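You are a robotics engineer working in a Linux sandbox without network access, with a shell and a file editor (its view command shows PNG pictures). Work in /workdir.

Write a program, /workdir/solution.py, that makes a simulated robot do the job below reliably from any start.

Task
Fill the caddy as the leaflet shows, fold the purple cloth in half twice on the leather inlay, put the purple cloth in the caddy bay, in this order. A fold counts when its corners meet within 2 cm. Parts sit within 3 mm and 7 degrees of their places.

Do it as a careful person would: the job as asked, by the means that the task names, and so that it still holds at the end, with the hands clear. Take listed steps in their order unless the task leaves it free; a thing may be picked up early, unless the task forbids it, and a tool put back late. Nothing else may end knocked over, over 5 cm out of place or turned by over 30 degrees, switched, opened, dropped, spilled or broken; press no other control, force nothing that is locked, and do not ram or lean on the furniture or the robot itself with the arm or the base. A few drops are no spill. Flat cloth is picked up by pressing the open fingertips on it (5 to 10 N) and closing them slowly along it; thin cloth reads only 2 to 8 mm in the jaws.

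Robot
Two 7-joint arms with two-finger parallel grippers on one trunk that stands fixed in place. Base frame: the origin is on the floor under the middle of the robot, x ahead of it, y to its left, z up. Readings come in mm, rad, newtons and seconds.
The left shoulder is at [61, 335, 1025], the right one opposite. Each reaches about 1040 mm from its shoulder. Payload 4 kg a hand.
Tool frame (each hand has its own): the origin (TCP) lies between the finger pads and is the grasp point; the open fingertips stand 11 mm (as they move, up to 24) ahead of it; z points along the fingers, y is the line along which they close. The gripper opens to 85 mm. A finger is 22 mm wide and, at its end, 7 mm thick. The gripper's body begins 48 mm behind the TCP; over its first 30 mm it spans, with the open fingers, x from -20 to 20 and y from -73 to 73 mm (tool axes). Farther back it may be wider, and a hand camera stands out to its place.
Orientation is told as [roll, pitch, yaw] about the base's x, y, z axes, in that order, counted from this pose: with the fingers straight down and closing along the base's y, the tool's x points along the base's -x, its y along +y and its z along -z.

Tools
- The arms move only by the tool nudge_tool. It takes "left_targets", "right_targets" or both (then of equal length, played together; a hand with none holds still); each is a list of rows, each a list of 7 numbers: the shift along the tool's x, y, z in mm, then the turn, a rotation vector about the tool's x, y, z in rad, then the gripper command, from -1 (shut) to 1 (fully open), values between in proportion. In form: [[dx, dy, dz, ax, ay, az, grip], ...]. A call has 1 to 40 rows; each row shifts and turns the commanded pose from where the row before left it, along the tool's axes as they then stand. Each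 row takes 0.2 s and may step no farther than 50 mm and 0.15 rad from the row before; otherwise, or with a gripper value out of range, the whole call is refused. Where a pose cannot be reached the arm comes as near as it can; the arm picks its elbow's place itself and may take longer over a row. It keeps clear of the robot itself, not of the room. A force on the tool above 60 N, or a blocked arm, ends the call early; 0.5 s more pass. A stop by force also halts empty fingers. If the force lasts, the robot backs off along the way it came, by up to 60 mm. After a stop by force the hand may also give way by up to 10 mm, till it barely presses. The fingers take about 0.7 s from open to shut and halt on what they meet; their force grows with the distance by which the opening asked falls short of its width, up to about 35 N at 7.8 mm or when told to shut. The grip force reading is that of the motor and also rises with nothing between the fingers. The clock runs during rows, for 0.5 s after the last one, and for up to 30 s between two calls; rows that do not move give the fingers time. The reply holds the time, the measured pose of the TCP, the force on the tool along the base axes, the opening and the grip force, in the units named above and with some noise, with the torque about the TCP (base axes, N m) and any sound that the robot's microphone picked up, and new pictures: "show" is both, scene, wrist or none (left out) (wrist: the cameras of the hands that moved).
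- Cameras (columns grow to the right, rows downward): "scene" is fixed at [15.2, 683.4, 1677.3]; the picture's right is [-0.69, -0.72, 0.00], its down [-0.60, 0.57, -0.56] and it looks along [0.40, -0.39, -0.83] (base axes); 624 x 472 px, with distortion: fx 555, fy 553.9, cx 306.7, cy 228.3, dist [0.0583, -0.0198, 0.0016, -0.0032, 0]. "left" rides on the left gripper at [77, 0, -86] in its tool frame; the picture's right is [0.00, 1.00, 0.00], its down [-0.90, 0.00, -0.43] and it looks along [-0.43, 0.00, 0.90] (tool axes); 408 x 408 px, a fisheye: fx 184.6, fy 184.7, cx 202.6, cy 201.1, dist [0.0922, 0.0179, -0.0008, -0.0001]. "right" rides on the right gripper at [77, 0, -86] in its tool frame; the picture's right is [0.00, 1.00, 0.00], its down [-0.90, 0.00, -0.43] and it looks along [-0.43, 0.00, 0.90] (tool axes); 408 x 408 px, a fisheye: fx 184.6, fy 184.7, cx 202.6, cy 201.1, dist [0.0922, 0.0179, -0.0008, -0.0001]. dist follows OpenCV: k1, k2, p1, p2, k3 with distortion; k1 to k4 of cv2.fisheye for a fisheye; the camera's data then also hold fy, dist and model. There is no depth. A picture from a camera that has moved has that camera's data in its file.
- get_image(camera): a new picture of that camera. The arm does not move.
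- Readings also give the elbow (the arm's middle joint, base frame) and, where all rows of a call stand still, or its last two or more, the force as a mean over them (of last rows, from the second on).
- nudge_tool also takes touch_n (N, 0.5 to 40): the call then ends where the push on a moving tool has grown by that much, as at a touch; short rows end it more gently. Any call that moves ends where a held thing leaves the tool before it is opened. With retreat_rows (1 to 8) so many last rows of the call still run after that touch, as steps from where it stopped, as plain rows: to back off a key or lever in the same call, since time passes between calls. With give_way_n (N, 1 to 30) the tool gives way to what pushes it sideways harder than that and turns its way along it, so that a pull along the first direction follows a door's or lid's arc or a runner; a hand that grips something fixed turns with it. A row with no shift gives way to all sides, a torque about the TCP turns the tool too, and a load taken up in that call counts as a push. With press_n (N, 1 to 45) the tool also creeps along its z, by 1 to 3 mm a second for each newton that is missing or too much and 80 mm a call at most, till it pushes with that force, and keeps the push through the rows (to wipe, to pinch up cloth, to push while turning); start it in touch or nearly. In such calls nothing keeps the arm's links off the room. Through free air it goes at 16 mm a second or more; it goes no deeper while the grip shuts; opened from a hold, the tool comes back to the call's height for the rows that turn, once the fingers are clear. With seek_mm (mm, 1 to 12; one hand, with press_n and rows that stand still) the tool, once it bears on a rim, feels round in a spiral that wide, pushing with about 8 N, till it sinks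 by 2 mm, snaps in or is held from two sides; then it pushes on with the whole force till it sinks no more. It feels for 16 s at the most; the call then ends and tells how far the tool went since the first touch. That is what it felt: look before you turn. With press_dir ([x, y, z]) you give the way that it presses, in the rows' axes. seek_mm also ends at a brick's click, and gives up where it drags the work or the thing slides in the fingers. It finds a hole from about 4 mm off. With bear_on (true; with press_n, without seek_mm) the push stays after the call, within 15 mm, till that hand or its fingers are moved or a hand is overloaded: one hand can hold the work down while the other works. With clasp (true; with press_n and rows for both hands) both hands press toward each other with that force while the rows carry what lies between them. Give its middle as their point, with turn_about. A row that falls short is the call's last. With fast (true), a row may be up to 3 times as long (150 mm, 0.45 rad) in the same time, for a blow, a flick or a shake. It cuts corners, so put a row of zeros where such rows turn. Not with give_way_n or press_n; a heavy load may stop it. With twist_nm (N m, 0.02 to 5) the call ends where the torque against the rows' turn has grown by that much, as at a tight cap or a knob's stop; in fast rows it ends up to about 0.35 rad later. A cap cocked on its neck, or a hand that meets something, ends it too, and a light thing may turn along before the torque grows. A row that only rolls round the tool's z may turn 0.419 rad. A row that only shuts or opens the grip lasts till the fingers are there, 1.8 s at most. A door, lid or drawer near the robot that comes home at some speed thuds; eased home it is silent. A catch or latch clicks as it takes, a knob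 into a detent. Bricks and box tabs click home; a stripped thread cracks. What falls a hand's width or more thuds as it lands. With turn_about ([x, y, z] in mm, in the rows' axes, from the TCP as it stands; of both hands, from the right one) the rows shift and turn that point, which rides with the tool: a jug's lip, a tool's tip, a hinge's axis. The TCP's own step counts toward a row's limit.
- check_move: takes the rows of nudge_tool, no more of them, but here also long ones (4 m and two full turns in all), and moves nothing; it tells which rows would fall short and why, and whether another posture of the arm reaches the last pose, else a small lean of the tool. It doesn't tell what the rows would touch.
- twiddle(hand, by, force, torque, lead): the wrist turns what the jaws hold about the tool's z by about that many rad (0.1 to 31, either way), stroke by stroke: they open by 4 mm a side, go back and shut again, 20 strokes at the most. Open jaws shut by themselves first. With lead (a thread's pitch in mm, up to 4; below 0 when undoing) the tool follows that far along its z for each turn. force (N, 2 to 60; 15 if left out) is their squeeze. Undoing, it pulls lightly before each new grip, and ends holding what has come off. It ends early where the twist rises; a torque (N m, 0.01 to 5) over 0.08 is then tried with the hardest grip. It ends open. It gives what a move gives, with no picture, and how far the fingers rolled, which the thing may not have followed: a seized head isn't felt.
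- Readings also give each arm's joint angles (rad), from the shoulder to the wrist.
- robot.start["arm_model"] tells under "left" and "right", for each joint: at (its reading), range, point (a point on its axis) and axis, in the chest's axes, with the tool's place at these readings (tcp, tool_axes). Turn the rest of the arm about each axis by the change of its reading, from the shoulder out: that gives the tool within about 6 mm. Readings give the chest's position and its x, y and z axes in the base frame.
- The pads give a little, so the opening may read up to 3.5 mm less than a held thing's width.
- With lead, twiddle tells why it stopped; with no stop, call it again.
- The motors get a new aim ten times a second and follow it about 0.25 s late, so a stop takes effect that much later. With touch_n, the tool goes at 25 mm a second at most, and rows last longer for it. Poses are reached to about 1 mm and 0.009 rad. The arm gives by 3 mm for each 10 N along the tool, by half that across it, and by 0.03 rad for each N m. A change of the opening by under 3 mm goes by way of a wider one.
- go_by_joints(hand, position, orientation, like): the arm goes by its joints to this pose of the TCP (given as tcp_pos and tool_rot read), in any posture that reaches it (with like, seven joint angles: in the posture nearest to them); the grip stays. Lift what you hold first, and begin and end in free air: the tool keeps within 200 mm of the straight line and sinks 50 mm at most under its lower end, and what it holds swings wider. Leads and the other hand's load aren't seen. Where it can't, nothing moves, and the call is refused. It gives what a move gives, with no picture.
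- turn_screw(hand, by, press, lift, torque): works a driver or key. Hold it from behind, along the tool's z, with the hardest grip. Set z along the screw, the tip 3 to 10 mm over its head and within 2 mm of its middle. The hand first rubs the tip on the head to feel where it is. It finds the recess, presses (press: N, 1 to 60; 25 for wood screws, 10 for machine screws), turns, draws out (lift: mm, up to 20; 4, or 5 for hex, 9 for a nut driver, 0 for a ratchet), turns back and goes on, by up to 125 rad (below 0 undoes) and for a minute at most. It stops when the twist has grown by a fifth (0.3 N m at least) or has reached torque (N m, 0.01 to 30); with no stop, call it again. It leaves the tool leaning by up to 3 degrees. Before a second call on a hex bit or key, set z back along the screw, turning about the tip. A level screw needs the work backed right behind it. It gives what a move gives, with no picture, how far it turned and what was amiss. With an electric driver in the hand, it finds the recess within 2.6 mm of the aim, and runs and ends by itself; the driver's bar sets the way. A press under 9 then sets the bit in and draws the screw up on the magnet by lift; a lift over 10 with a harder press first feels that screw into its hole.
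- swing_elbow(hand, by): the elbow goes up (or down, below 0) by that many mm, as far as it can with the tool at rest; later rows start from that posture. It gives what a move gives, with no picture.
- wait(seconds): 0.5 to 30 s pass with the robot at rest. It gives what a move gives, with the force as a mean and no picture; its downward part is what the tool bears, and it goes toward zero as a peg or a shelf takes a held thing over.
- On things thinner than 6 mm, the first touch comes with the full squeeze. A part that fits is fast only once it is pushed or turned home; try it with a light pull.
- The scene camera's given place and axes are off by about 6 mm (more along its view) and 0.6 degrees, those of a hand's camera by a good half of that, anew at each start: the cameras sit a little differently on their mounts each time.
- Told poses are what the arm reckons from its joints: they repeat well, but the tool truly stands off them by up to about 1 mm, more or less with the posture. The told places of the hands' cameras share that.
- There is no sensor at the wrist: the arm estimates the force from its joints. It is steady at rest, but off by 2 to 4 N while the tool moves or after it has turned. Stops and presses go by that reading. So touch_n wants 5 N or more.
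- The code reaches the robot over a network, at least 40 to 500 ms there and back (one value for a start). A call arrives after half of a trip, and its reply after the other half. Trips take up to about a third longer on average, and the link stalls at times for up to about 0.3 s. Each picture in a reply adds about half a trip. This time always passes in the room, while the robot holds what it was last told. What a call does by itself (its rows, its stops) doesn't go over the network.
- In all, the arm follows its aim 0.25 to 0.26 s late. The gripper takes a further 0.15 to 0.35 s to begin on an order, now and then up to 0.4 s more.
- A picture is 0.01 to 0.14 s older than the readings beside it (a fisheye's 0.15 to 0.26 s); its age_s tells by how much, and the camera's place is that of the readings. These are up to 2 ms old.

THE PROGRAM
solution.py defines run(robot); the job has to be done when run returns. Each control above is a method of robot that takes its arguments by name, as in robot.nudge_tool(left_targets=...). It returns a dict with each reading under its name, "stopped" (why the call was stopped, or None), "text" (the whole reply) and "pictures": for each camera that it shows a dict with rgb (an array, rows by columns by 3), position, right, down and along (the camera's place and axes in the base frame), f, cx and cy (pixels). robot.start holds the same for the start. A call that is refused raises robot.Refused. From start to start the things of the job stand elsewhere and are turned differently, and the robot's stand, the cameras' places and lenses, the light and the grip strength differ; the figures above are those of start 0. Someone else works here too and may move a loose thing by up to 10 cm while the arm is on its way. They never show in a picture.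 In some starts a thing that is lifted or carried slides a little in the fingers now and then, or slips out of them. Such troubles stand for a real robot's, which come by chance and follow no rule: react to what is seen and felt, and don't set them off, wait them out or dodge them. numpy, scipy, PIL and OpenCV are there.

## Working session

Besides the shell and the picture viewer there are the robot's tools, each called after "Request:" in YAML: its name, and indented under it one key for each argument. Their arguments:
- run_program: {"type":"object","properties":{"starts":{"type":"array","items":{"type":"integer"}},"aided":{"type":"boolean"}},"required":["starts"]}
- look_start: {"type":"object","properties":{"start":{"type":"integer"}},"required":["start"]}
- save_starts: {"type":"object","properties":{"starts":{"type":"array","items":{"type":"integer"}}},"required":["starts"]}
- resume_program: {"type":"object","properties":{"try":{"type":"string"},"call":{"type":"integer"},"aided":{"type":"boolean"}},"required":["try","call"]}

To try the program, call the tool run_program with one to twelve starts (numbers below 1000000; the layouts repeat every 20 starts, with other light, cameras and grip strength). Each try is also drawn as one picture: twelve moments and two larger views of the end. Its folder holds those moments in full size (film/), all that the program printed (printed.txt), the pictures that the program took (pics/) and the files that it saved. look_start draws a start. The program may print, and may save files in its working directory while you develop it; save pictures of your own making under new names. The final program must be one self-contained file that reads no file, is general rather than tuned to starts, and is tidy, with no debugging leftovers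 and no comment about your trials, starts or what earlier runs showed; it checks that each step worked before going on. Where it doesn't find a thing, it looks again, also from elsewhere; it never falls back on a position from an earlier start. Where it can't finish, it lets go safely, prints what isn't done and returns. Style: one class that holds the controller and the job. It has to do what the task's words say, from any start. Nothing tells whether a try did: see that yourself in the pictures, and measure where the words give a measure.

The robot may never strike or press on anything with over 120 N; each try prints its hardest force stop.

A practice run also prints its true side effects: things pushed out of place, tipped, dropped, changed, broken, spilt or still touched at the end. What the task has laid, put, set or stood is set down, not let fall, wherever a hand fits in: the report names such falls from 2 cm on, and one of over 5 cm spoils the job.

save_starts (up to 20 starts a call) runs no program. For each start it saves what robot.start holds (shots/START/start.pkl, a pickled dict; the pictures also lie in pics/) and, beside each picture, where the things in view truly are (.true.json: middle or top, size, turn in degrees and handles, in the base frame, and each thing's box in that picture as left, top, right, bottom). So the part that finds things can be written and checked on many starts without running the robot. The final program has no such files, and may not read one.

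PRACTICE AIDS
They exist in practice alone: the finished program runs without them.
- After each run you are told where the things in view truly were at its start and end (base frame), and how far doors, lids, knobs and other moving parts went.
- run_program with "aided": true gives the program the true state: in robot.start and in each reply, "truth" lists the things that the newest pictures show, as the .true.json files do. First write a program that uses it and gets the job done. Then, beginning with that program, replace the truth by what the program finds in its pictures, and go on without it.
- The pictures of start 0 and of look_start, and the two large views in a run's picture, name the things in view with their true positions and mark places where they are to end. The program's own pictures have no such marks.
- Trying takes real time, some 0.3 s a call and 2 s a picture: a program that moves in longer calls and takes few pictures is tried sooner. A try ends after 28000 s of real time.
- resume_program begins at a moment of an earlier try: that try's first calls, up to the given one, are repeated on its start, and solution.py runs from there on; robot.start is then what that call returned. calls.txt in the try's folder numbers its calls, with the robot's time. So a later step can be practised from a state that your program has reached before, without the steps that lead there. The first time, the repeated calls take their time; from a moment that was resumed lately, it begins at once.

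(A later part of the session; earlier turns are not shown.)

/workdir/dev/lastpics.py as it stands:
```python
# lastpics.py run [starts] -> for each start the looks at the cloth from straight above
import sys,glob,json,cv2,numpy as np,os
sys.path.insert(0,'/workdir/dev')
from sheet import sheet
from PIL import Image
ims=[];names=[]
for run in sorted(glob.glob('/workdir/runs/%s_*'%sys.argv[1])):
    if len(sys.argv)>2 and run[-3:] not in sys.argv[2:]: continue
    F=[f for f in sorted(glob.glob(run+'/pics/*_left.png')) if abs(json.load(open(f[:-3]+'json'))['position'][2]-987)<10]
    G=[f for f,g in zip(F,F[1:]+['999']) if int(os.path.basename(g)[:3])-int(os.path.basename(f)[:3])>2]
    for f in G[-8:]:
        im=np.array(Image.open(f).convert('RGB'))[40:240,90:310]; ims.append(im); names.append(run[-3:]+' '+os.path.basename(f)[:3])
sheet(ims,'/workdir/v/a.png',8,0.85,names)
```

Request:
run_program:
  starts: [842,843,844,845,846,847,848,849,850,851,852,853]

```text
start 842: the program ran to its end; ended at 586 s after 264 calls; force stops 0; side effects: none; picture: runs/108_start842/film.png
truly, at the start (base frame, mm): silver dip jar middle [406.0, -4.0, 766.0], turned -179.0 degrees; polish bottle middle [634.0, -130.0, 784.0], turned 123.0 degrees; rinse bottle middle [362.0, -277.0, 777.0], turned 143.0 degrees; rouge stick middle [363.0, -182.0, 773.0], turned -162.0 degrees; swab tube middle [667.0, 5.0, 772.0], turned -151.0 degrees; wax stick middle [500.0, -293.0, 770.0], turned -147.0 degrees; dusting brush middle [396.0, -104.0, 780.0], turned 11.0 degrees; purple cloth middle [503.0, 76.0, 740.0], its own corners [[376.0, 207.0, 741.0], [369.0, -42.0, 741.0], [622.0, -51.0, 741.0], [628.0, 198.0, 742.0]], 100% lying open; leather inlay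 top [520.0, 130.0, 740.0], turned -90.0 degrees; caddy bay top [458.0, 420.0, 745.0], turned -90.0 degrees; grey goods tray middle [498.0, -147.0, 745.0], turned -91.0 degrees; caddy middle [515.0, 420.0, 754.0], turned -90.0 degrees; silver care set leaflet middle [831.0, 213.0, 873.0], turned -83.0 degrees
truly, at the end (base frame, mm): silver dip jar middle [638.0, 480.0, 770.0], turned 179.0 degrees; polish bottle middle [640.0, 418.0, 785.0], turned 80.0 degrees; rinse bottle middle [641.0, 358.0, 782.0], turned 150.0 degrees; rouge stick middle [581.0, 486.0, 774.0], turned -101.0 degrees; swab tube middle [581.0, 439.0, 777.0], turned 159.0 degrees; wax stick middle [580.0, 393.0, 775.0], turned -70.0 degrees; dusting brush middle [580.0, 352.0, 781.0], turned 82.0 degrees; purple cloth middle [453.0, 414.0, 752.0], its own corners [[408.0, 480.0, 749.0], [391.0, 467.0, 746.0], [406.0, 479.0, 746.0], [409.0, 478.0, 747.0]], 25% lying open; leather inlay top [520.0, 130.0, 740.0], turned -90.0 degrees; caddy bay top [458.0, 420.0, 745.0], turned -90.0 degrees; caddy middle [515.0, 420.0, 754.0], turned -90.0 degrees
The caddy is filled and the folded cloth lies in its bay.

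start 843: the program ran to its end; ended at 543 s after 248 calls; force stops 0; side effects: none; picture: runs/108_start843/film.png
truly, at the start (base frame, mm): silver dip jar middle [530.0, -230.0, 765.0], turned -24.0 degrees; polish bottle middle [646.0, 100.0, 780.0], turned -132.0 degrees; rinse bottle middle [759.0, 2.0, 777.0], turned 112.0 degrees; rouge stick middle [450.0, -200.0, 769.0], turned 121.0 degrees; swab tube middle [333.0, 19.0, 772.0], turned 111.0 degrees; wax stick middle [527.0, -58.0, 774.0], turned 104.0 degrees; dusting brush middle [646.0, -16.0, 780.0], turned -81.0 degrees; purple cloth middle [521.0, 229.0, 740.0], its own corners [[394.0, 359.0, 741.0], [389.0, 110.0, 741.0], [642.0, 103.0, 740.0], [646.0, 352.0, 742.0]], 100% lying open; leather inlay top [520.0, 230.0, 740.0], turned -90.0 degrees; caddy bay top [458.0, 520.0, 745.0], turned -90.0 degrees; caddy middle [515.0, 520.0, 754.0], turned -90.0 degrees
truly, at the end (base frame, mm): silver dip jar middle [639.0, 580.0, 770.0], turned -26.0 degrees; polish bottle middle [640.0, 518.0, 785.0], turned 162.0 degrees; rinse bottle middle [640.0, 459.0, 782.0], turned 60.0 degrees; rouge stick middle [580.0, 586.0, 774.0], turned 141.0 degrees; swab tube middle [581.0, 538.0, 777.0], turned 77.0 degrees; wax stick middle [581.0, 493.0, 775.0], turned 131.0 degrees; dusting brush middle [580.0, 452.0, 781.0], turned -8.0 degrees; purple cloth middle [454.0, 513.0, 750.0], its own corners [[393.0, 574.0, 748.0], [398.0, 569.0, 746.0], [406.0, 575.0, 747.0], [394.0, 574.0, 746.0]], 26% lying open; leather inlay top [520.0, 230.0, 740.0], turned -90.0 degrees; caddy bay top [458.0, 520.0, 745.0], turned -90.0 degrees; caddy middle [515.0, 520.0, 754.0], turned -90.0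 degrees
The caddy is filled and the folded cloth lies in its bay.

start 844: the program ran to its end; ended at 751 s after 305 calls; force stops 0; side effects: none; picture: runs/108_start844/film.png
truly, at the start (base frame, mm): silver dip jar middle [395.0, 97.0, 765.0], turned 8.0 degrees; polish bottle middle [562.0, -178.0, 780.0], turned -68.0 degrees; rinse bottle middle [558.0, 100.0, 778.0], turned 171.0 degrees; rouge stick middle [392.0, 12.0, 773.0], turned -128.0 degrees; swab tube middle [639.0, 164.0, 773.0], turned -56.0 degrees; wax stick middle [427.0, -41.0, 774.0], turned -136.0 degrees; dusting brush middle [484.0, 7.0, 780.0], turned -77.0 degrees; purple cloth middle [546.0, 206.0, 740.0], its own corners [[385.0, 292.0, 741.0], [456.0, 53.0, 741.0], [698.0, 123.0, 741.0], [627.0, 361.0, 742.0]], 100% lying open; leather inlay top [520.0, 230.0, 740.0], turned -90.0 degrees; caddy bay top [458.0, 520.0, 745.0], turned -90.0 degrees; caddy middle [515.0, 520.0, 754.0], turned -90.0 degrees
truly, at the end (base frame, mm): silver dip jar middle [639.0, 580.0, 770.0], turned 1.0 degrees; polish bottle middle [641.0, 517.0, 785.0], turned -134.0 degrees; rinse bottle middle [641.0, 458.0, 782.0], turned -174.0 degrees; rouge stick middle [581.0, 586.0, 774.0], turned -119.0 degrees; swab tube middle [581.0, 539.0, 777.0], turned -109.0 degrees; wax stick middle [580.0, 493.0, 775.0], turned -149.0 degrees; dusting brush middle [580.0, 452.0, 781.0], turned 5.0 degrees; purple cloth middle [458.0, 512.0, 752.0], its own corners [[400.0, 571.0, 749.0], [398.0, 563.0, 746.0], [403.0, 570.0, 746.0], [406.0, 573.0, 747.0]], 25% lying open; leather inlay top [520.0, 230.0, 740.0], turned -90.0 degrees; caddy bay top [458.0, 520.0, 745.0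], turned -90.0 degrees; caddy middle [515.0, 520.0, 754.0], turned -90.0 degrees
Looking again: the left hand did not get there: stopped in row 4 (left hand): the held thing left the tool; the commanded pose is now the measured one.
Looking again: the left hand did not get there: stopped in row 4 (left hand): the held thing left the tool; the commanded pose is now the measured one.
The caddy is filled and the folded cloth lies in its bay.

start 845: the program ran to its end; ended at 742 s after 301 calls; force stops 0; side effects: none; picture: runs/108_start845/film.png
truly, at the start (base frame, mm): silver dip jar middle [776.0, -57.0, 765.0], turned -7.0 degrees; polish bottle middle [453.0, -70.0, 784.0], turned -68.0 degrees; rinse bottle middle [548.0, -198.0, 777.0], turned -89.0 degrees; rouge stick middle [370.0, -169.0, 769.0], turned -134.0 degrees; swab tube middle [388.0, -38.0, 772.0], turned -109.0 degrees; wax stick middle [645.0, -82.0, 774.0], turned 52.0 degrees; dusting brush middle [716.0, 121.0, 776.0], turned -76.0 degrees; purple cloth middle [580.0, 127.0, 740.0], its own corners [[445.0, 250.0, 741.0], [454.0, 1.0, 741.0], [706.0, 8.0, 741.0], [697.0, 256.0, 742.0]], 100% lying open; leather inlay top [570.0, 180.0, 740.0], turned -90.0 degrees; caddy bay top [509.0, 470.0, 745.0], turned -90.0 degrees; grey goods tray middle [565.0, -95.0, 745.0], turned -90.0 degrees; caddy middle [565.0, 470.0, 754.0], turned -90.0 degrees
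truly, at the end (base frame, mm): silver dip jar middle [688.0, 530.0, 770.0], turned -6.0 degrees; polish bottle middle [691.0, 466.0, 785.0], turned -115.0 degrees; rinse bottle middle [691.0, 407.0, 782.0], turned -109.0 degrees; rouge stick middle [632.0, 536.0, 774.0], turned -115.0 degrees; swab tube middle [631.0, 488.0, 777.0], turned -150.0 degrees; wax stick middle [632.0, 443.0, 775.0], turned 54.0 degrees; dusting brush middle [630.0, 400.0, 781.0], turned -21.0 degrees; purple cloth middle [508.0, 463.0, 751.0], its own corners [[448.0, 524.0, 749.0], [447.0, 515.0, 746.0], [458.0, 521.0, 747.0], [448.0, 523.0, 747.0]], 25% lying open; leather inlay top [570.0, 180.0, 740.0], turned -90.0 degrees; caddy bay top [509.0, 470.0, 745.0], turned -90.0 degrees; caddy middle [565.0, 470.0, 754.0], turned -90.0 degrees
Looking again: the dusting brush is not where it was.
The caddy is filled and the folded cloth lies in its bay.

start 846: the program ran to its end; ended at 656 s after 305 calls; force stops 0; side effects: none; picture: runs/108_start846/film.png
truly, at the start (base frame, mm): silver dip jar middle [429.0, 116.0, 765.0], turned -97.0 degrees; polish bottle middle [512.0, -31.0, 784.0], turned -177.0 degrees; rinse bottle middle [608.0, -1.0, 781.0], turned 150.0 degrees; rouge stick middle [414.0, 27.0, 773.0], turned -171.0 degrees; swab tube middle [375.0, -144.0, 772.0], turned -132.0 degrees; wax stick middle [362.0, -49.0, 774.0], turned 126.0 degrees; dusting brush middle [469.0, 27.0, 780.0], turned 104.0 degrees; purple cloth middle [472.0, 251.0, 740.0], its own corners [[353.0, 390.0, 741.0], [333.0, 142.0, 741.0], [584.0, 118.0, 741.0], [604.0, 366.0, 742.0]], 100% lying open; leather inlay top [470.0, 280.0, 740.0], turned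 -90.0 degrees; caddy bay top [409.0, 570.0, 745.0], turned -90.0 degrees; grey goods tray middle [465.0, 5.0, 745.0], turned -90.0 degrees; caddy middle [465.0, 570.0, 754.0], turned -90.0 degrees
truly, at the end (base frame, mm): silver dip jar middle [589.0, 631.0, 770.0], turned -100.0 degrees; polish bottle middle [592.0, 567.0, 785.0], turned 141.0 degrees; rinse bottle middle [592.0, 508.0, 782.0], turned 155.0 degrees; rouge stick middle [531.0, 636.0, 774.0], turned -172.0 degrees; swab tube middle [531.0, 588.0, 777.0], turned -167.0 degrees; wax stick middle [531.0, 543.0, 775.0], turned 156.0 degrees; dusting brush middle [530.0, 500.0, 781.0], turned -162.0 degrees; purple cloth middle [405.0, 560.0, 750.0], its own corners [[341.0, 618.0, 749.0], [343.0, 610.0, 746.0], [351.0, 619.0, 747.0], [353.0, 624.0, 747.0]], 26% lying open; leather inlay top [470.0, 280.0, 740.0], turned -90.0 degrees; caddy bay top [409.0, 570.0, 745.0], turned -90.0 degrees; caddy middle [465.0, 570.0, 754.0], turned -90.0 degrees
The caddy is filled and the folded cloth lies in its bay.

start 847: the program ran to its end; ended at 920 s after 337 calls; force stops 0; side effects: none; picture: runs/108_start847/film.png
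truly, at the start (base frame, mm): silver dip jar middle [546.0, 80.0, 765.0], turned 39.0 degrees; polish bottle middle [414.0, -145.0, 780.0], turned 62.0 degrees; rinse bottle middle [444.0, -1.0, 781.0], turned -11.0 degrees; rouge stick middle [530.0, -163.0, 769.0], turned -5.0 degrees; swab tube middle [344.0, 130.0, 772.0], turned -26.0 degrees; wax stick middle [320.0, -91.0, 770.0], turned -119.0 degrees; dusting brush middle [717.0, 20.0, 776.0], turned 35.0 degrees; purple cloth middle [583.0, 235.0, 740.0], its own corners [[432.0, 338.0, 741.0], [476.0, 93.0, 741.0], [725.0, 135.0, 741.0], [681.0, 380.0, 742.0]], 100% lying open; leather inlay top [520.0, 230.0, 740.0], turned -90.0 degrees; caddy bay top [459.0, 520.0, 745.0], turned -90.0 degrees; caddy middle [515.0, 520.0, 754.0], turned -90.0 degrees; grey goods tray middle [515.0, -45.0, 745.0], turned -90.0 degrees
truly, at the end (base frame, mm): silver dip jar middle [639.0, 581.0, 770.0], turned 49.0 degrees; polish bottle middle [640.0, 517.0, 785.0], turned 13.0 degrees; rinse bottle middle [641.0, 458.0, 782.0], turned -20.0 degrees; rouge stick middle [581.0, -142.0, 754.0], turned -73.0 degrees; swab tube middle [344.0, 130.0, 772.0], turned -26.0 degrees; wax stick middle [320.0, -91.0, 770.0], turned -119.0 degrees; dusting brush middle [576.0, 237.0, 749.0], turned 143.0 degrees; purple cloth middle [583.0, 235.0, 740.0], its own corners [[432.0, 338.0, 741.0], [476.0, 93.0, 741.0], [725.0, 135.0, 741.0], [681.0, 380.0, 742.0]], 100% lying open; leather inlay top [520.0, 230.0, 740.0], turned -90.0 degrees; caddy bay top [459.0, 520.0, 745.0], turned -90.0 degrees; caddy middle [515.0, 520.0, 754.0], turned -90.0 degrees
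Looking again: the rouge stick is not in the fingers.
Looking again: there is no room for the hand at the rouge stick.
Looking again: there is no room for the hand at the rouge stick.
Looking again: there is no room for the hand at the rouge stick.
Looking again: there is no room for the hand at the rouge stick.
Looking again: there is no room for the hand at the rouge stick.
Looking again: there is no room for the hand at the rouge stick.
Looking again: there is no room for the hand at the rouge stick.
Stopped: not all parts went in. Not done: fill the caddy; find the cloth; fold the cloth once; fold it again; put it in the bay.

start 848: the program ran to its end; ended at 692 s after 266 calls; force stops 0; side effects: none; picture: runs/108_start848/film.png
truly, at the start (base frame, mm): silver dip jar middle [445.0, -189.0, 765.0], turned 156.0 degrees; polish bottle middle [399.0, 60.0, 780.0], turned 91.0 degrees; rinse bottle middle [267.0, 188.0, 777.0], turned -26.0 degrees; rouge stick middle [385.0, -64.0, 773.0], turned 25.0 degrees; swab tube middle [504.0, 141.0, 773.0], turned 110.0 degrees; wax stick middle [447.0, -73.0, 774.0], turned -45.0 degrees; dusting brush middle [490.0, -64.0, 780.0], turned 142.0 degrees; purple cloth middle [422.0, 228.0, 740.0], its own corners [[294.0, 359.0, 741.0], [289.0, 110.0, 741.0], [542.0, 103.0, 741.0], [546.0, 352.0, 742.0]], 100% lying open; leather inlay top [420.0, 230.0, 740.0], turned -90.0 degrees; caddy bay top [359.0, 520.0, 745.0], turned -90.0 degrees; caddy middle [415.0, 520.0, 754.0], turned -90.0 degrees; grey goods tray middle [415.0, -45.0, 745.0], turned -90.0 degrees
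truly, at the end (base frame, mm): silver dip jar middle [539.0, 580.0, 770.0], turned 172.0 degrees; polish bottle middle [541.0, 517.0, 785.0], turned 50.0 degrees; rinse bottle middle [541.0, 458.0, 782.0], turned -21.0 degrees; rouge stick middle [480.0, 587.0, 774.0], turned 32.0 degrees; swab tube middle [481.0, 538.0, 777.0], turned 73.0 degrees; wax stick middle [481.0, 493.0, 775.0], turned -52.0 degrees; dusting brush middle [481.0, 451.0, 781.0], turned 125.0 degrees; purple cloth middle [363.0, 516.0, 751.0], its own corners [[302.0, 574.0, 749.0], [298.0, 564.0, 746.0], [308.0, 573.0, 747.0], [299.0, 574.0, 747.0]], 26% lying open; leather inlay top [420.0, 230.0, 740.0], turned -90.0 degrees; caddy bay top [359.0, 520.0, 745.0], turned -90.0 degrees; caddy middle [415.0, 520.0, 754.0], turned -90.0 degrees
The caddy is filled and the folded cloth lies in its bay.

start 849: the program ran to its end; ended at 496 s after 246 calls; force stops 0; side effects: none; picture: runs/108_start849/film.png
truly, at the start (base frame, mm): silver dip jar middle [430.0, 55.0, 766.0], turned -124.0 degrees; polish bottle middle [585.0, 36.0, 780.0], turned -55.0 degrees; rinse bottle middle [410.0, -277.0, 777.0], turned 171.0 degrees; rouge stick middle [334.0, -119.0, 773.0], turned -28.0 degrees; swab tube middle [242.0, -19.0, 772.0], turned -53.0 degrees; wax stick middle [475.0, -51.0, 774.0], turned 131.0 degrees; dusting brush middle [242.0, -161.0, 776.0], turned -127.0 degrees; purple cloth middle [394.0, 142.0, 740.0], its own corners [[275.0, 281.0, 741.0], [255.0, 32.0, 741.0], [506.0, 10.0, 741.0], [526.0, 258.0, 742.0]], 100% lying open; leather inlay top [420.0, 180.0, 740.0], turned -90.0 degrees; caddy bay top [359.0, 470.0, 745.0], turned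 -90.0 degrees; grey goods tray middle [415.0, -95.0, 745.0], turned -90.0 degrees; caddy middle [415.0, 470.0, 754.0], turned -90.0 degrees; silver care set leaflet middle [738.0, 163.0, 873.0], turned -87.0 degrees
truly, at the end (base frame, mm): silver dip jar middle [539.0, 530.0, 770.0], turned -124.0 degrees; polish bottle middle [541.0, 467.0, 785.0], turned -130.0 degrees; rinse bottle middle [541.0, 409.0, 782.0], turned 150.0 degrees; rouge stick middle [482.0, 536.0, 774.0], turned -18.0 degrees; swab tube middle [481.0, 488.0, 777.0], turned -75.0 degrees; wax stick middle [481.0, 442.0, 775.0], turned 174.0 degrees; dusting brush middle [481.0, 401.0, 781.0], turned -32.0 degrees; purple cloth middle [366.0, 465.0, 754.0], its own corners [[301.0, 524.0, 746.0], [337.0, 524.0, 746.0], [336.0, 526.0, 747.0], [334.0, 526.0, 747.0]], 24% lying open; leather inlay top [420.0, 180.0, 740.0], turned -90.0 degrees; caddy bay top [359.0, 470.0, 745.0], turned -90.0 degrees; caddy middle [415.0, 470.0, 754.0], turned -90.0 degrees
The caddy is filled and the folded cloth lies in its bay.

start 850: the program ran to its end; ended at 546 s after 249 calls; force stops 0; side effects: none; picture: runs/108_start850/film.png
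truly, at the start (base frame, mm): silver dip jar middle [321.0, -196.0, 765.0], turned 103.0 degrees; polish bottle middle [481.0, 4.0, 781.0], turned -25.0 degrees; rinse bottle middle [420.0, -127.0, 781.0], turned -12.0 degrees; rouge stick middle [607.0, 28.0, 770.0], turned 55.0 degrees; swab tube middle [591.0, -105.0, 776.0], turned 128.0 degrees; wax stick middle [678.0, -4.0, 770.0], turned 111.0 degrees; dusting brush middle [503.0, -149.0, 780.0], turned 77.0 degrees; purple cloth middle [580.0, 118.0, 740.0], its own corners [[426.0, 217.0, 741.0], [477.0, -27.0, 741.0], [725.0, 22.0, 741.0], [674.0, 266.0, 742.0]], 100% lying open; leather inlay top [520.0, 130.0, 740.0], turned -90.0 degrees; caddy bay top [458.0, 420.0, 745.0], turned -90.0 degrees; grey goods tray middle [515.0, -145.0, 745.0], turned -90.0 degrees; caddy middle [515.0, 420.0, 754.0], turned -90.0 degrees
truly, at the end (base frame, mm): silver dip jar middle [640.0, 480.0, 770.0], turned 107.0 degrees; polish bottle middle [641.0, 417.0, 785.0], turned -68.0 degrees; rinse bottle middle [642.0, 358.0, 782.0], turned -17.0 degrees; rouge stick middle [580.0, 486.0, 774.0], turned 56.0 degrees; swab tube middle [581.0, 438.0, 777.0], turned 74.0 degrees; wax stick middle [582.0, 393.0, 775.0], turned 117.0 degrees; dusting brush middle [580.0, 352.0, 781.0], turned 157.0 degrees; purple cloth middle [460.0, 415.0, 751.0], its own corners [[394.0, 470.0, 747.0], [398.0, 463.0, 746.0], [405.0, 473.0, 746.0], [397.0, 470.0, 746.0]], 26% lying open; leather inlay top [520.0, 130.0, 740.0], turned -90.0 degrees; caddy bay top [458.0, 420.0, 745.0], turned -90.0 degrees; caddy middle [515.0, 420.0, 754.0], turned -90.0 degrees
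The caddy is filled and the folded cloth lies in its bay.

start 851: the program ran to its end; ended at 569 s after 255 calls; force stops 0; side effects: none; picture: runs/108_start851/film.png
truly, at the start (base frame, mm): silver dip jar middle [406.0, -244.0, 765.0], turned 44.0 degrees; polish bottle middle [510.0, -1.0, 781.0], turned 64.0 degrees; rinse bottle middle [758.0, -111.0, 777.0], turned 111.0 degrees; rouge stick middle [654.0, 27.0, 769.0], turned 37.0 degrees; swab tube middle [457.0, -152.0, 776.0], turned -178.0 degrees; wax stick middle [318.0, -88.0, 770.0], turned 23.0 degrees; dusting brush middle [612.0, -152.0, 780.0], turned -75.0 degrees; purple cloth middle [494.0, 92.0, 740.0], its own corners [[373.0, 228.0, 741.0], [357.0, -21.0, 741.0], [609.0, -39.0, 741.0], [624.0, 209.0, 742.0]], 100% lying open; leather inlay top [520.0, 130.0, 740.0], turned -90.0 degrees; caddy bay top [458.0, 420.0, 745.0], turned -90.0 degrees; grey goods tray middle [515.0, -145.0, 745.0], turned -90.0 degrees; caddy middle [515.0, 420.0, 754.0], turned -90.0 degrees
truly, at the end (base frame, mm): silver dip jar middle [639.0, 480.0, 770.0], turned 42.0 degrees; polish bottle middle [641.0, 417.0, 785.0], turned 18.0 degrees; rinse bottle middle [641.0, 359.0, 782.0], turned 161.0 degrees; rouge stick middle [580.0, 487.0, 774.0], turned 36.0 degrees; swab tube middle [581.0, 439.0, 777.0], turned 155.0 degrees; wax stick middle [581.0, 393.0, 775.0], turned 59.0 degrees; dusting brush middle [580.0, 352.0, 781.0], turned -106.0 degrees; purple cloth middle [451.0, 412.0, 753.0], its own corners [[423.0, 481.0, 751.0], [396.0, 474.0, 746.0], [409.0, 481.0, 746.0], [414.0, 477.0, 748.0]], 24% lying open; leather inlay top [520.0, 130.0, 740.0],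 turned -90.0 degrees; caddy bay top [458.0, 420.0, 745.0], turned -90.0 degrees; caddy middle [515.0, 420.0, 754.0], turned -90.0 degrees
The caddy is filled and the folded cloth lies in its bay.

start 852: the program ran to its end; ended at 606 s after 256 calls; force stops 0; side effects: none; picture: runs/108_start852/film.png
truly, at the start (base frame, mm): silver dip jar middle [344.0, 18.0, 766.0], turned -78.0 degrees; polish bottle middle [434.0, -270.0, 780.0], turned -139.0 degrees; rinse bottle middle [335.0, -275.0, 777.0], turned 49.0 degrees; rouge stick middle [345.0, -133.0, 773.0], turned -102.0 degrees; swab tube middle [592.0, -123.0, 772.0], turned 78.0 degrees; wax stick middle [577.0, 52.0, 770.0], turned -25.0 degrees; dusting brush middle [447.0, -137.0, 780.0], turned 149.0 degrees; purple cloth middle [434.0, 97.0, 740.0], its own corners [[315.0, 236.0, 741.0], [295.0, -12.0, 741.0], [546.0, -36.0, 741.0], [566.0, 212.0, 742.0]], 100% lying open; leather inlay top [420.0, 130.0, 740.0], turned -90.0 degrees; caddy bay top [359.0, 420.0, 745.0], turned -90.0 degrees; grey goods tray middle [415.0, -145.0, 745.0], turned -90.0 degrees; caddy middle [415.0, 420.0, 754.0], turned -90.0 degrees; silver care set leaflet middle [738.0, 167.0, 873.0], turned -96.0 degrees
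truly, at the end (base frame, mm): silver dip jar middle [540.0, 480.0, 770.0], turned -73.0 degrees; polish bottle middle [541.0, 417.0, 785.0], turned -177.0 degrees; rinse bottle middle [541.0, 358.0, 782.0], turned 23.0 degrees; rouge stick middle [482.0, 486.0, 774.0], turned -87.0 degrees; swab tube middle [481.0, 439.0, 777.0], turned 42.0 degrees; wax stick middle [481.0, 393.0, 775.0], turned -19.0 degrees; dusting brush middle [482.0, 350.0, 781.0], turned -147.0 degrees; purple cloth middle [361.0, 412.0, 752.0], its own corners [[299.0, 473.0, 748.0], [296.0, 457.0, 746.0], [304.0, 466.0, 747.0], [305.0, 469.0, 747.0]], 23% lying open; leather inlay top [420.0, 130.0, 740.0], turned -90.0 degrees; caddy bay top [359.0, 420.0, 745.0], turned -90.0 degrees; caddy middle [415.0, 420.0, 754.0], turned -90.0 degrees
The caddy is filled and the folded cloth lies in its bay.

start 853: the program ran to its end; ended at 573 s after 268 calls; force stops 0; side effects: none; picture: runs/108_start853/film.png
truly, at the start (base frame, mm): silver dip jar middle [680.0, -125.0, 769.0], turned -64.0 degrees; polish bottle middle [631.0, 55.0, 781.0], turned 125.0 degrees; rinse bottle middle [483.0, -107.0, 781.0], turned -26.0 degrees; rouge stick middle [540.0, 14.0, 770.0], turned -177.0 degrees; swab tube middle [478.0, -269.0, 772.0], turned -116.0 degrees; wax stick middle [524.0, -43.0, 770.0], turned -87.0 degrees; dusting brush middle [588.0, -163.0, 780.0], turned 57.0 degrees; purple cloth middle [572.0, 129.0, 740.0], its own corners [[444.0, 259.0, 741.0], [439.0, 10.0, 741.0], [692.0, 3.0, 741.0], [696.0, 252.0, 742.0]], 100% lying open; leather inlay top [570.0, 130.0, 740.0], turned -90.0 degrees; caddy bay top [508.0, 420.0, 745.0], turned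 -90.0 degrees; grey goods tray middle [565.0, -145.0, 745.0], turned -90.0 degrees; caddy middle [565.0, 420.0, 754.0], turned -90.0 degrees
truly, at the end (base frame, mm): silver dip jar middle [684.0, 476.0, 770.0], turned 65.0 degrees; polish bottle middle [685.0, 415.0, 785.0], turned 13.0 degrees; rinse bottle middle [684.0, 355.0, 782.0], turned -20.0 degrees; rouge stick middle [626.0, 483.0, 774.0], turned 127.0 degrees; swab tube middle [626.0, 436.0, 777.0], turned -142.0 degrees; wax stick middle [625.0, 390.0, 775.0], turned -57.0 degrees; dusting brush middle [624.0, 348.0, 781.0], turned 26.0 degrees; purple cloth middle [520.0, 412.0, 753.0], its own corners [[471.0, 473.0, 749.0], [466.0, 470.0, 746.0], [477.0, 478.0, 747.0], [483.0, 478.0, 747.0]], 23% lying open; leather inlay top [570.0, 130.0, 740.0], turned -90.0 degrees; caddy bay top [503.0, 418.0, 745.0], turned -91.0 degrees; caddy middle [559.0, 418.0, 754.0], turned -91.0 degrees
The caddy is filled and the folded cloth lies in its bay.
```

```bash
cd /workdir; cp solution.py final_108.py; rm -rf src_108; cp -r src src_108; sed -i 's/G\[-8:\]/G[-4:]/' dev/lastpics.py; python3 dev/lastpics.py 108 842 849 851 853 844 846; sed -n '/def scan/,$p' src/e_parts.py
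```

```text
    def scan(self, thorough=False):
        """Looks over the table for all the waiting parts, and once more from elsewhere if one is missing."""
        grid = level_grid(WORK_MIDDLE + 2 * UP, WORK_HALF, 4.0)
        views, (x, y) = [], self.inlay[:2]
        rounds = ([(-140, -30), (-140, -200), (-140, -370), (70, -370), (70, -200), (70, -30)],
                  [(40, 150), (-40, 300), (-140, 150), (-40, -110), (-40, -450), (170, -300)])
        for stations in rounds:
            for ahead, aside in stations:
                point = np.array([max(x + ahead, 300), y + aside, CLEAR_Z + 50])
                poses = poses_at(point, [self.bearing('left', point) * 0.6], range(0, 60, 10))
                costs = self.awkwardness('left', poses, FULL_OPENING, self.leaflet_points, 50)
                best = (costs + abs(poses[:, 4] - 20 * (ahead > 0)) / 100).argmin()
                if costs[best] < 10:
                    views.append(self.look(poses[best]))
            self.search(views, self.waiting, grid)
            if sum(seen.score > 0.35 for seen in self.seen.values()) == len(self.waiting) and not thorough:
                break

    def obstacles(self, but):
        """Points on the leaflet and on all the parts but one."""
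        loose = [hull_points(part, seen.foot, seen.axis) for part, seen in self.seen.items() if part != but]
        stowed = [hull_points(part, self.hole(part) - HOLE_DEPTH * UP) for part in PARTS if part not in self.waiting]
        return np.vstack([self.leaflet_points, *loose, *stowed])

    def station(self, point, side):
        """An easy pose from which the camera sees a point from its left (1) or its right (-1)."""
        bearing = self.bearing('left', point)
        choices = np.array(list(product((120, 90, 60, 35), (0, -40, 40, -80, 80), range(-20, 60, 10))))
        poses = np.array([camera_over(point + 85 * toward(bearing + side * around), CLEAR_Z, [bearing + turn, tilt, 0])
                          for around, turn, tilt in choices])
        axes = tool_axes(poses)
        sight = (unit(point - poses[:, :3] - axes @ CAMERA_PLACE) * (axes @ CAMERA_TURN[:, 2])).sum(1)
        costs = self.awkwardness('left', poses, FULL_OPENING, self.leaflet_points, 40)
        costs += np.maximum(0, np.degrees(np.arccos(sight)) - 45) / 4
        return poses[(costs + abs(choices - [120, 0, 0]) @ [1 / 60, 1 / 110, 1 / 150]).argmin()]

    def locate(self, part):
        """Looks at a part closely from two sides; gives those views."""
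        for _ in range(3):
            if part not in self.seen:
                break
            middle = middle_of(part, self.seen[part])
            views = [self.look(self.station(middle, side)) for side in (1, -1)]
            self.seen[part] = fit_part(views, part, *self.seen[part][:2], 10.0)
            if self.seen[part].score < 0.22:
                self.search(views, [part], level_grid(np.r_[middle[:2], TABLE_Z + 2], 130, 4.0))
            if part in self.seen and norm(middle_of(part, self.seen[part]) - middle) < 20:
                return views
        raise Trouble(f'the {part.name} is not where it was')

    # ------------------------------------------------------------ filling the caddy

    def best_hold(self, part, poses, opening, extra=0.0):
        """The easiest of the poses at which the fingers may come down round a part or leave it."""
        obstacles = self.obstacles(part)
        costs = np.max([self.awkwardness('left', raised(poses, up), opening, obstacles) for up in (0, 30, 70)], 0)
        best = (costs + extra).argmin()
        if costs[best] >= 10:
            raise Trouble(f'there is no room for the hand at the {part.name}')
        return poses[best]

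    def check_hold(self, part):
        if abs(self.width('left') - part.width + 1) > 3.5:
            raise Trouble(f'the {part.name} is not in the fingers')

    def grasp_pose(self, part, opening):
        seen = self.seen[part]
        if seen.axis[2] < 0.5:
            return self.best_hold(part, self.lying_grasps(part, seen), opening)
        turns, tilts = np.arange(-120, 121, 15), np.arange(-20, 70, 10)
        poses, later = (poses_at(point + part.grip_at * UP, self.bearing('left', point) + turns, tilts)
                        for point in (seen.foot, self.hole(part) + 50 * UP))
        poses[:, 2] += abs(poses[:, 4]) / 12
        at_hole = self.awkwardness('left', later, part.width, self.obstacles(part)).reshape(len(turns), -1).min(0)
        by_tilt = np.maximum(tilts / 40, -tilts / 15) + np.minimum(at_hole, 3)
        ahead = self.bearing('left', seen.foot) / 2
        return self.best_hold(part, poses, opening, np.tile(by_tilt, len(turns)) + abs(poses[:, 3] - ahead) / 200)

    def grasp(self, part):
        """Takes a part and lifts it, after a last look from right above it."""
        opening = min(part.width + 24, FULL_OPENING)
        for leeway in (3.5, 8):
            views = self.locate(part)
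            seen, goal = self.seen[part], self.grasp_pose(part, opening)
            self.travel('left', np.r_[raised(goal, CLEAR_Z - 15 - goal[2]), opening])
            views.append(self.look())
            check = fit_part(views[-1:], part, seen.foot, seen.axis)
            if check.score > 0.4 / leeway and norm((check.foot - seen.foot)[:2]) < leeway:
                break
        else:
            raise Trouble(f'the {part.name} has moved')
        self.seen[part] = fit_part(views, part, seen.foot, seen.axis, 3.0)
        goal[:2] += (middle_of(part, self.seen[part]) - middle_of(part, seen))[:2]
        if self.feel('left', goal, 6) and self.pose('left')[2] > goal[2] + 4:
            raise Trouble(f'the fingers met something at the {part.name}')
        self.settle({'left': goal})
        self.set_jaws(['left'], 0, rest=4)
        self.check_hold(part)
        seen, offset = self.seen[part], self.pose('left')[:3] - self.seen[part].foot
        turn = 90 * np.sign(seen.axis @ toward(goal[3])) * (seen.axis[2] < 0.5)
        forward = toward(goal[3]) if turn == 0 else -np.sign(turn) * UP
        self.held = Hold(part, goal[4] + turn, offset @ forward, offset @ seen.axis)
        self.go('left', raised(goal, self.carry_height() - goal[2]), step=25)
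        self.check_hold(part)

    def lying_grasps(self, part, seen):
        """Grasps from which a quarter turn of the wrist stands a lying part up."""
        point, poses = seen.foot + seen.axis * (part.height - 18), []
        for turn, tilts in ((0, (-25, -15)), (180, (55, 65))):
            for tilt in tilts:
                angles = [self.facing('left', point, azimuth(seen.axis) + turn), tilt, 0]
                lowest = tips_at(np.r_[point[:2], seen.foot[2] - part.width / 2 + 3], angles, part.width)
                poses.append(lowest if lowest[2] > point[2] else np.r_[point, angles])
        return np.array(poses)

    def carry_height(self):
        return max(CLEAR_Z - 15, TABLE_Z + 95 + self.held.up)

    def holding_at(self, foot, headings):
        """The poses that hold the part upright with its foot at a point."""
        poses = poses_at(foot + self.held.up * UP, headings, [self.held.tilt])
        poses[:, :3] += self.held.ahead * toward(poses[:, 3])
        return poses

    def release(self):
        """Opens the fingers a little and draws them up and off the part."""
        part, self.held = self.held.part, None
        self.set_jaws(['left'], part.width + 9)
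        pose = self.aim['left']
        self.go('left', raised(pose, 40), np.r_[raised(pose, CLEAR_Z - pose[2]), FULL_OPENING], step=25)

    def set_down(self):
        """Stands the held part on a free place of the inlay."""
        part = self.held.part
        feet = placed(self.inlay, level_grid(np.zeros(3), 150, 60).reshape(-1, 3))
        feet = feet[norm((feet[:, None] - self.obstacles(part))[..., :2]).min(1) > 60]
        turns = np.arange(-120, 121, 20)
        poses = np.vstack([self.holding_at(foot, self.bearing('left', foot) + turns) for foot in feet])
        away = norm((poses - self.aim['left'])[:, :2]) / 1500 + abs(poses[:, 3] - self.aim['left'][3]) / 400
        goal = self.best_hold(part, poses, FULL_OPENING, away + norm((poses[:, :3] - self.inlay[:3])[:, :2]) / 400)
        self.travel('left', raised(goal, self.carry_height() - goal[2]), step=30)
        self.go('left', raised(goal, 15), step=20)
        self.feel('left', raised(goal, -15), 6)
        self.seen[part] = Sighting(np.r_[goal[:2], TABLE_Z], UP, 1.0, 0.0)
        self.release()

    def insert(self):
        """Sinks the held part into its hole; tells whether it went in."""
        part = self.held.part
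        headings = self.bearing('left', self.hole(part)) + np.arange(-105, 106, 15)
        poses = self.holding_at(self.hole(part) - HOLE_DEPTH * UP, headings)
        angles = self.best_hold(part, poses, part.width + 9, abs(headings - self.aim['left'][3]) / 300)[3:]
        for _ in range(3):
            behind = self.hole(part) - (77 + angles[1] / 2) * toward(angles[0])
            self.travel('left', np.r_[behind[:2], self.carry_height(), angles], step=30)
            view = self.look()
            self.check_hold(part)
            spot, _, share = fit_caddy([view], self.caddy, [part])
            if share > 0.6 and norm(spot[:2] - self.caddy[:2]) < 3:
                break
            self.find_holes(view)
        else:
            raise Trouble(f'the hole of the {part.name} is not clear')
        self.caddy = spot
        rim = self.holding_at(self.hole(part), angles[:1])[0]
        self.go('left', raised(rim, self.carry_height() - rim[2]), raised(rim, 10), step=20)
        self.settle({'left': raised(rim, 10)})
        self.feel('left', raised(rim, -HOLE_DEPTH - 8))
        if self.pose('left')[2] > rim[2] - 15:
            down = [float(x) for x in -UP @ tool_axes(rim)]
            self.move({'left': [self.aim['left']]}, rest=2, press_n=10, seek_mm=6, press_dir=down)
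        self.check_hold(part)
        if self.pose('left')[2] > rim[2] - 12:
            self.go('left', raised(rim, self.carry_height() - rim[2]), step=20)
            return False
        self.release()
        return True

    def check_caddy(self):
        """Puts each part whose hole shows empty back among the waiting ones."""
        view = self.look(camera_over(placed(self.caddy, [20, 0, 0]), CLEAR_Z + 30, [0, 15, 0]))
        self.waiting = [part for part in PARTS if fit_caddy([view], self.caddy, [part])[2] > 0.85]
        if self.waiting:
            raise Trouble(f'the {self.waiting[0].name} is not in its hole')

    def in_the_way(self, part):
        """The neighbour that has to go first, where the hand cannot get at a part."""
        if part not in self.seen:
            return None
        with suppress(Trouble):
            self.grasp_pose(part, part.width + 24)
            return None
        hand = self.seen[part].foot + self.seen[part].axis * (part.height + 50)
        distances = {other: norm((seen.foot - hand)[:2]) for other, seen in self.seen.items() if other != part}
        return min((other for other in distances if distances[other] < 160), key=distances.get, default=None)

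    def stow(self, part):
        """One go at bringing a part into its hole; it may only clear the way, or stand the part up for the next go."""
        neighbour = self.in_the_way(part)
        self.grasp(neighbour or part)
        if neighbour or not -22 < self.held.tilt < 45 or not self.insert():
            self.set_down()
            return
        self.waiting.remove(part)
        del self.seen[part]

    def recover(self):
        """Frees the left hand after trouble: what it still holds is set down."""
        if self.held and self.width('left') > self.held.part.width - 5:
            self.set_down()
        self.held, pose = None, self.aim['left']
        self.set_jaws(['left'], min(FULL_OPENING, self.width('left') + 12))
        self.move({'left': [raised(pose, max(0, CLEAR_Z - pose[2]))]}, step=25)
        self.set_jaws(['left'], FULL_OPENING)
        self.ease_arm('left', HOME['left'])

    def fill_caddy(self):
        troubles = 0
        for _ in range(4 * len(PARTS)):
            try:
                if not self.waiting:
                    return self.check_caddy()
                if not self.seen:
                    self.scan(thorough=troubles > 2)
                self.stow(self.waiting[0])
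            except Trouble as trouble:
                troubles += 1
                print(f'Looking again: {trouble}.')
                self.recover()
                self.seen.clear()
                if troubles == 8:
                    break
        raise Trouble('not all parts went in')
```

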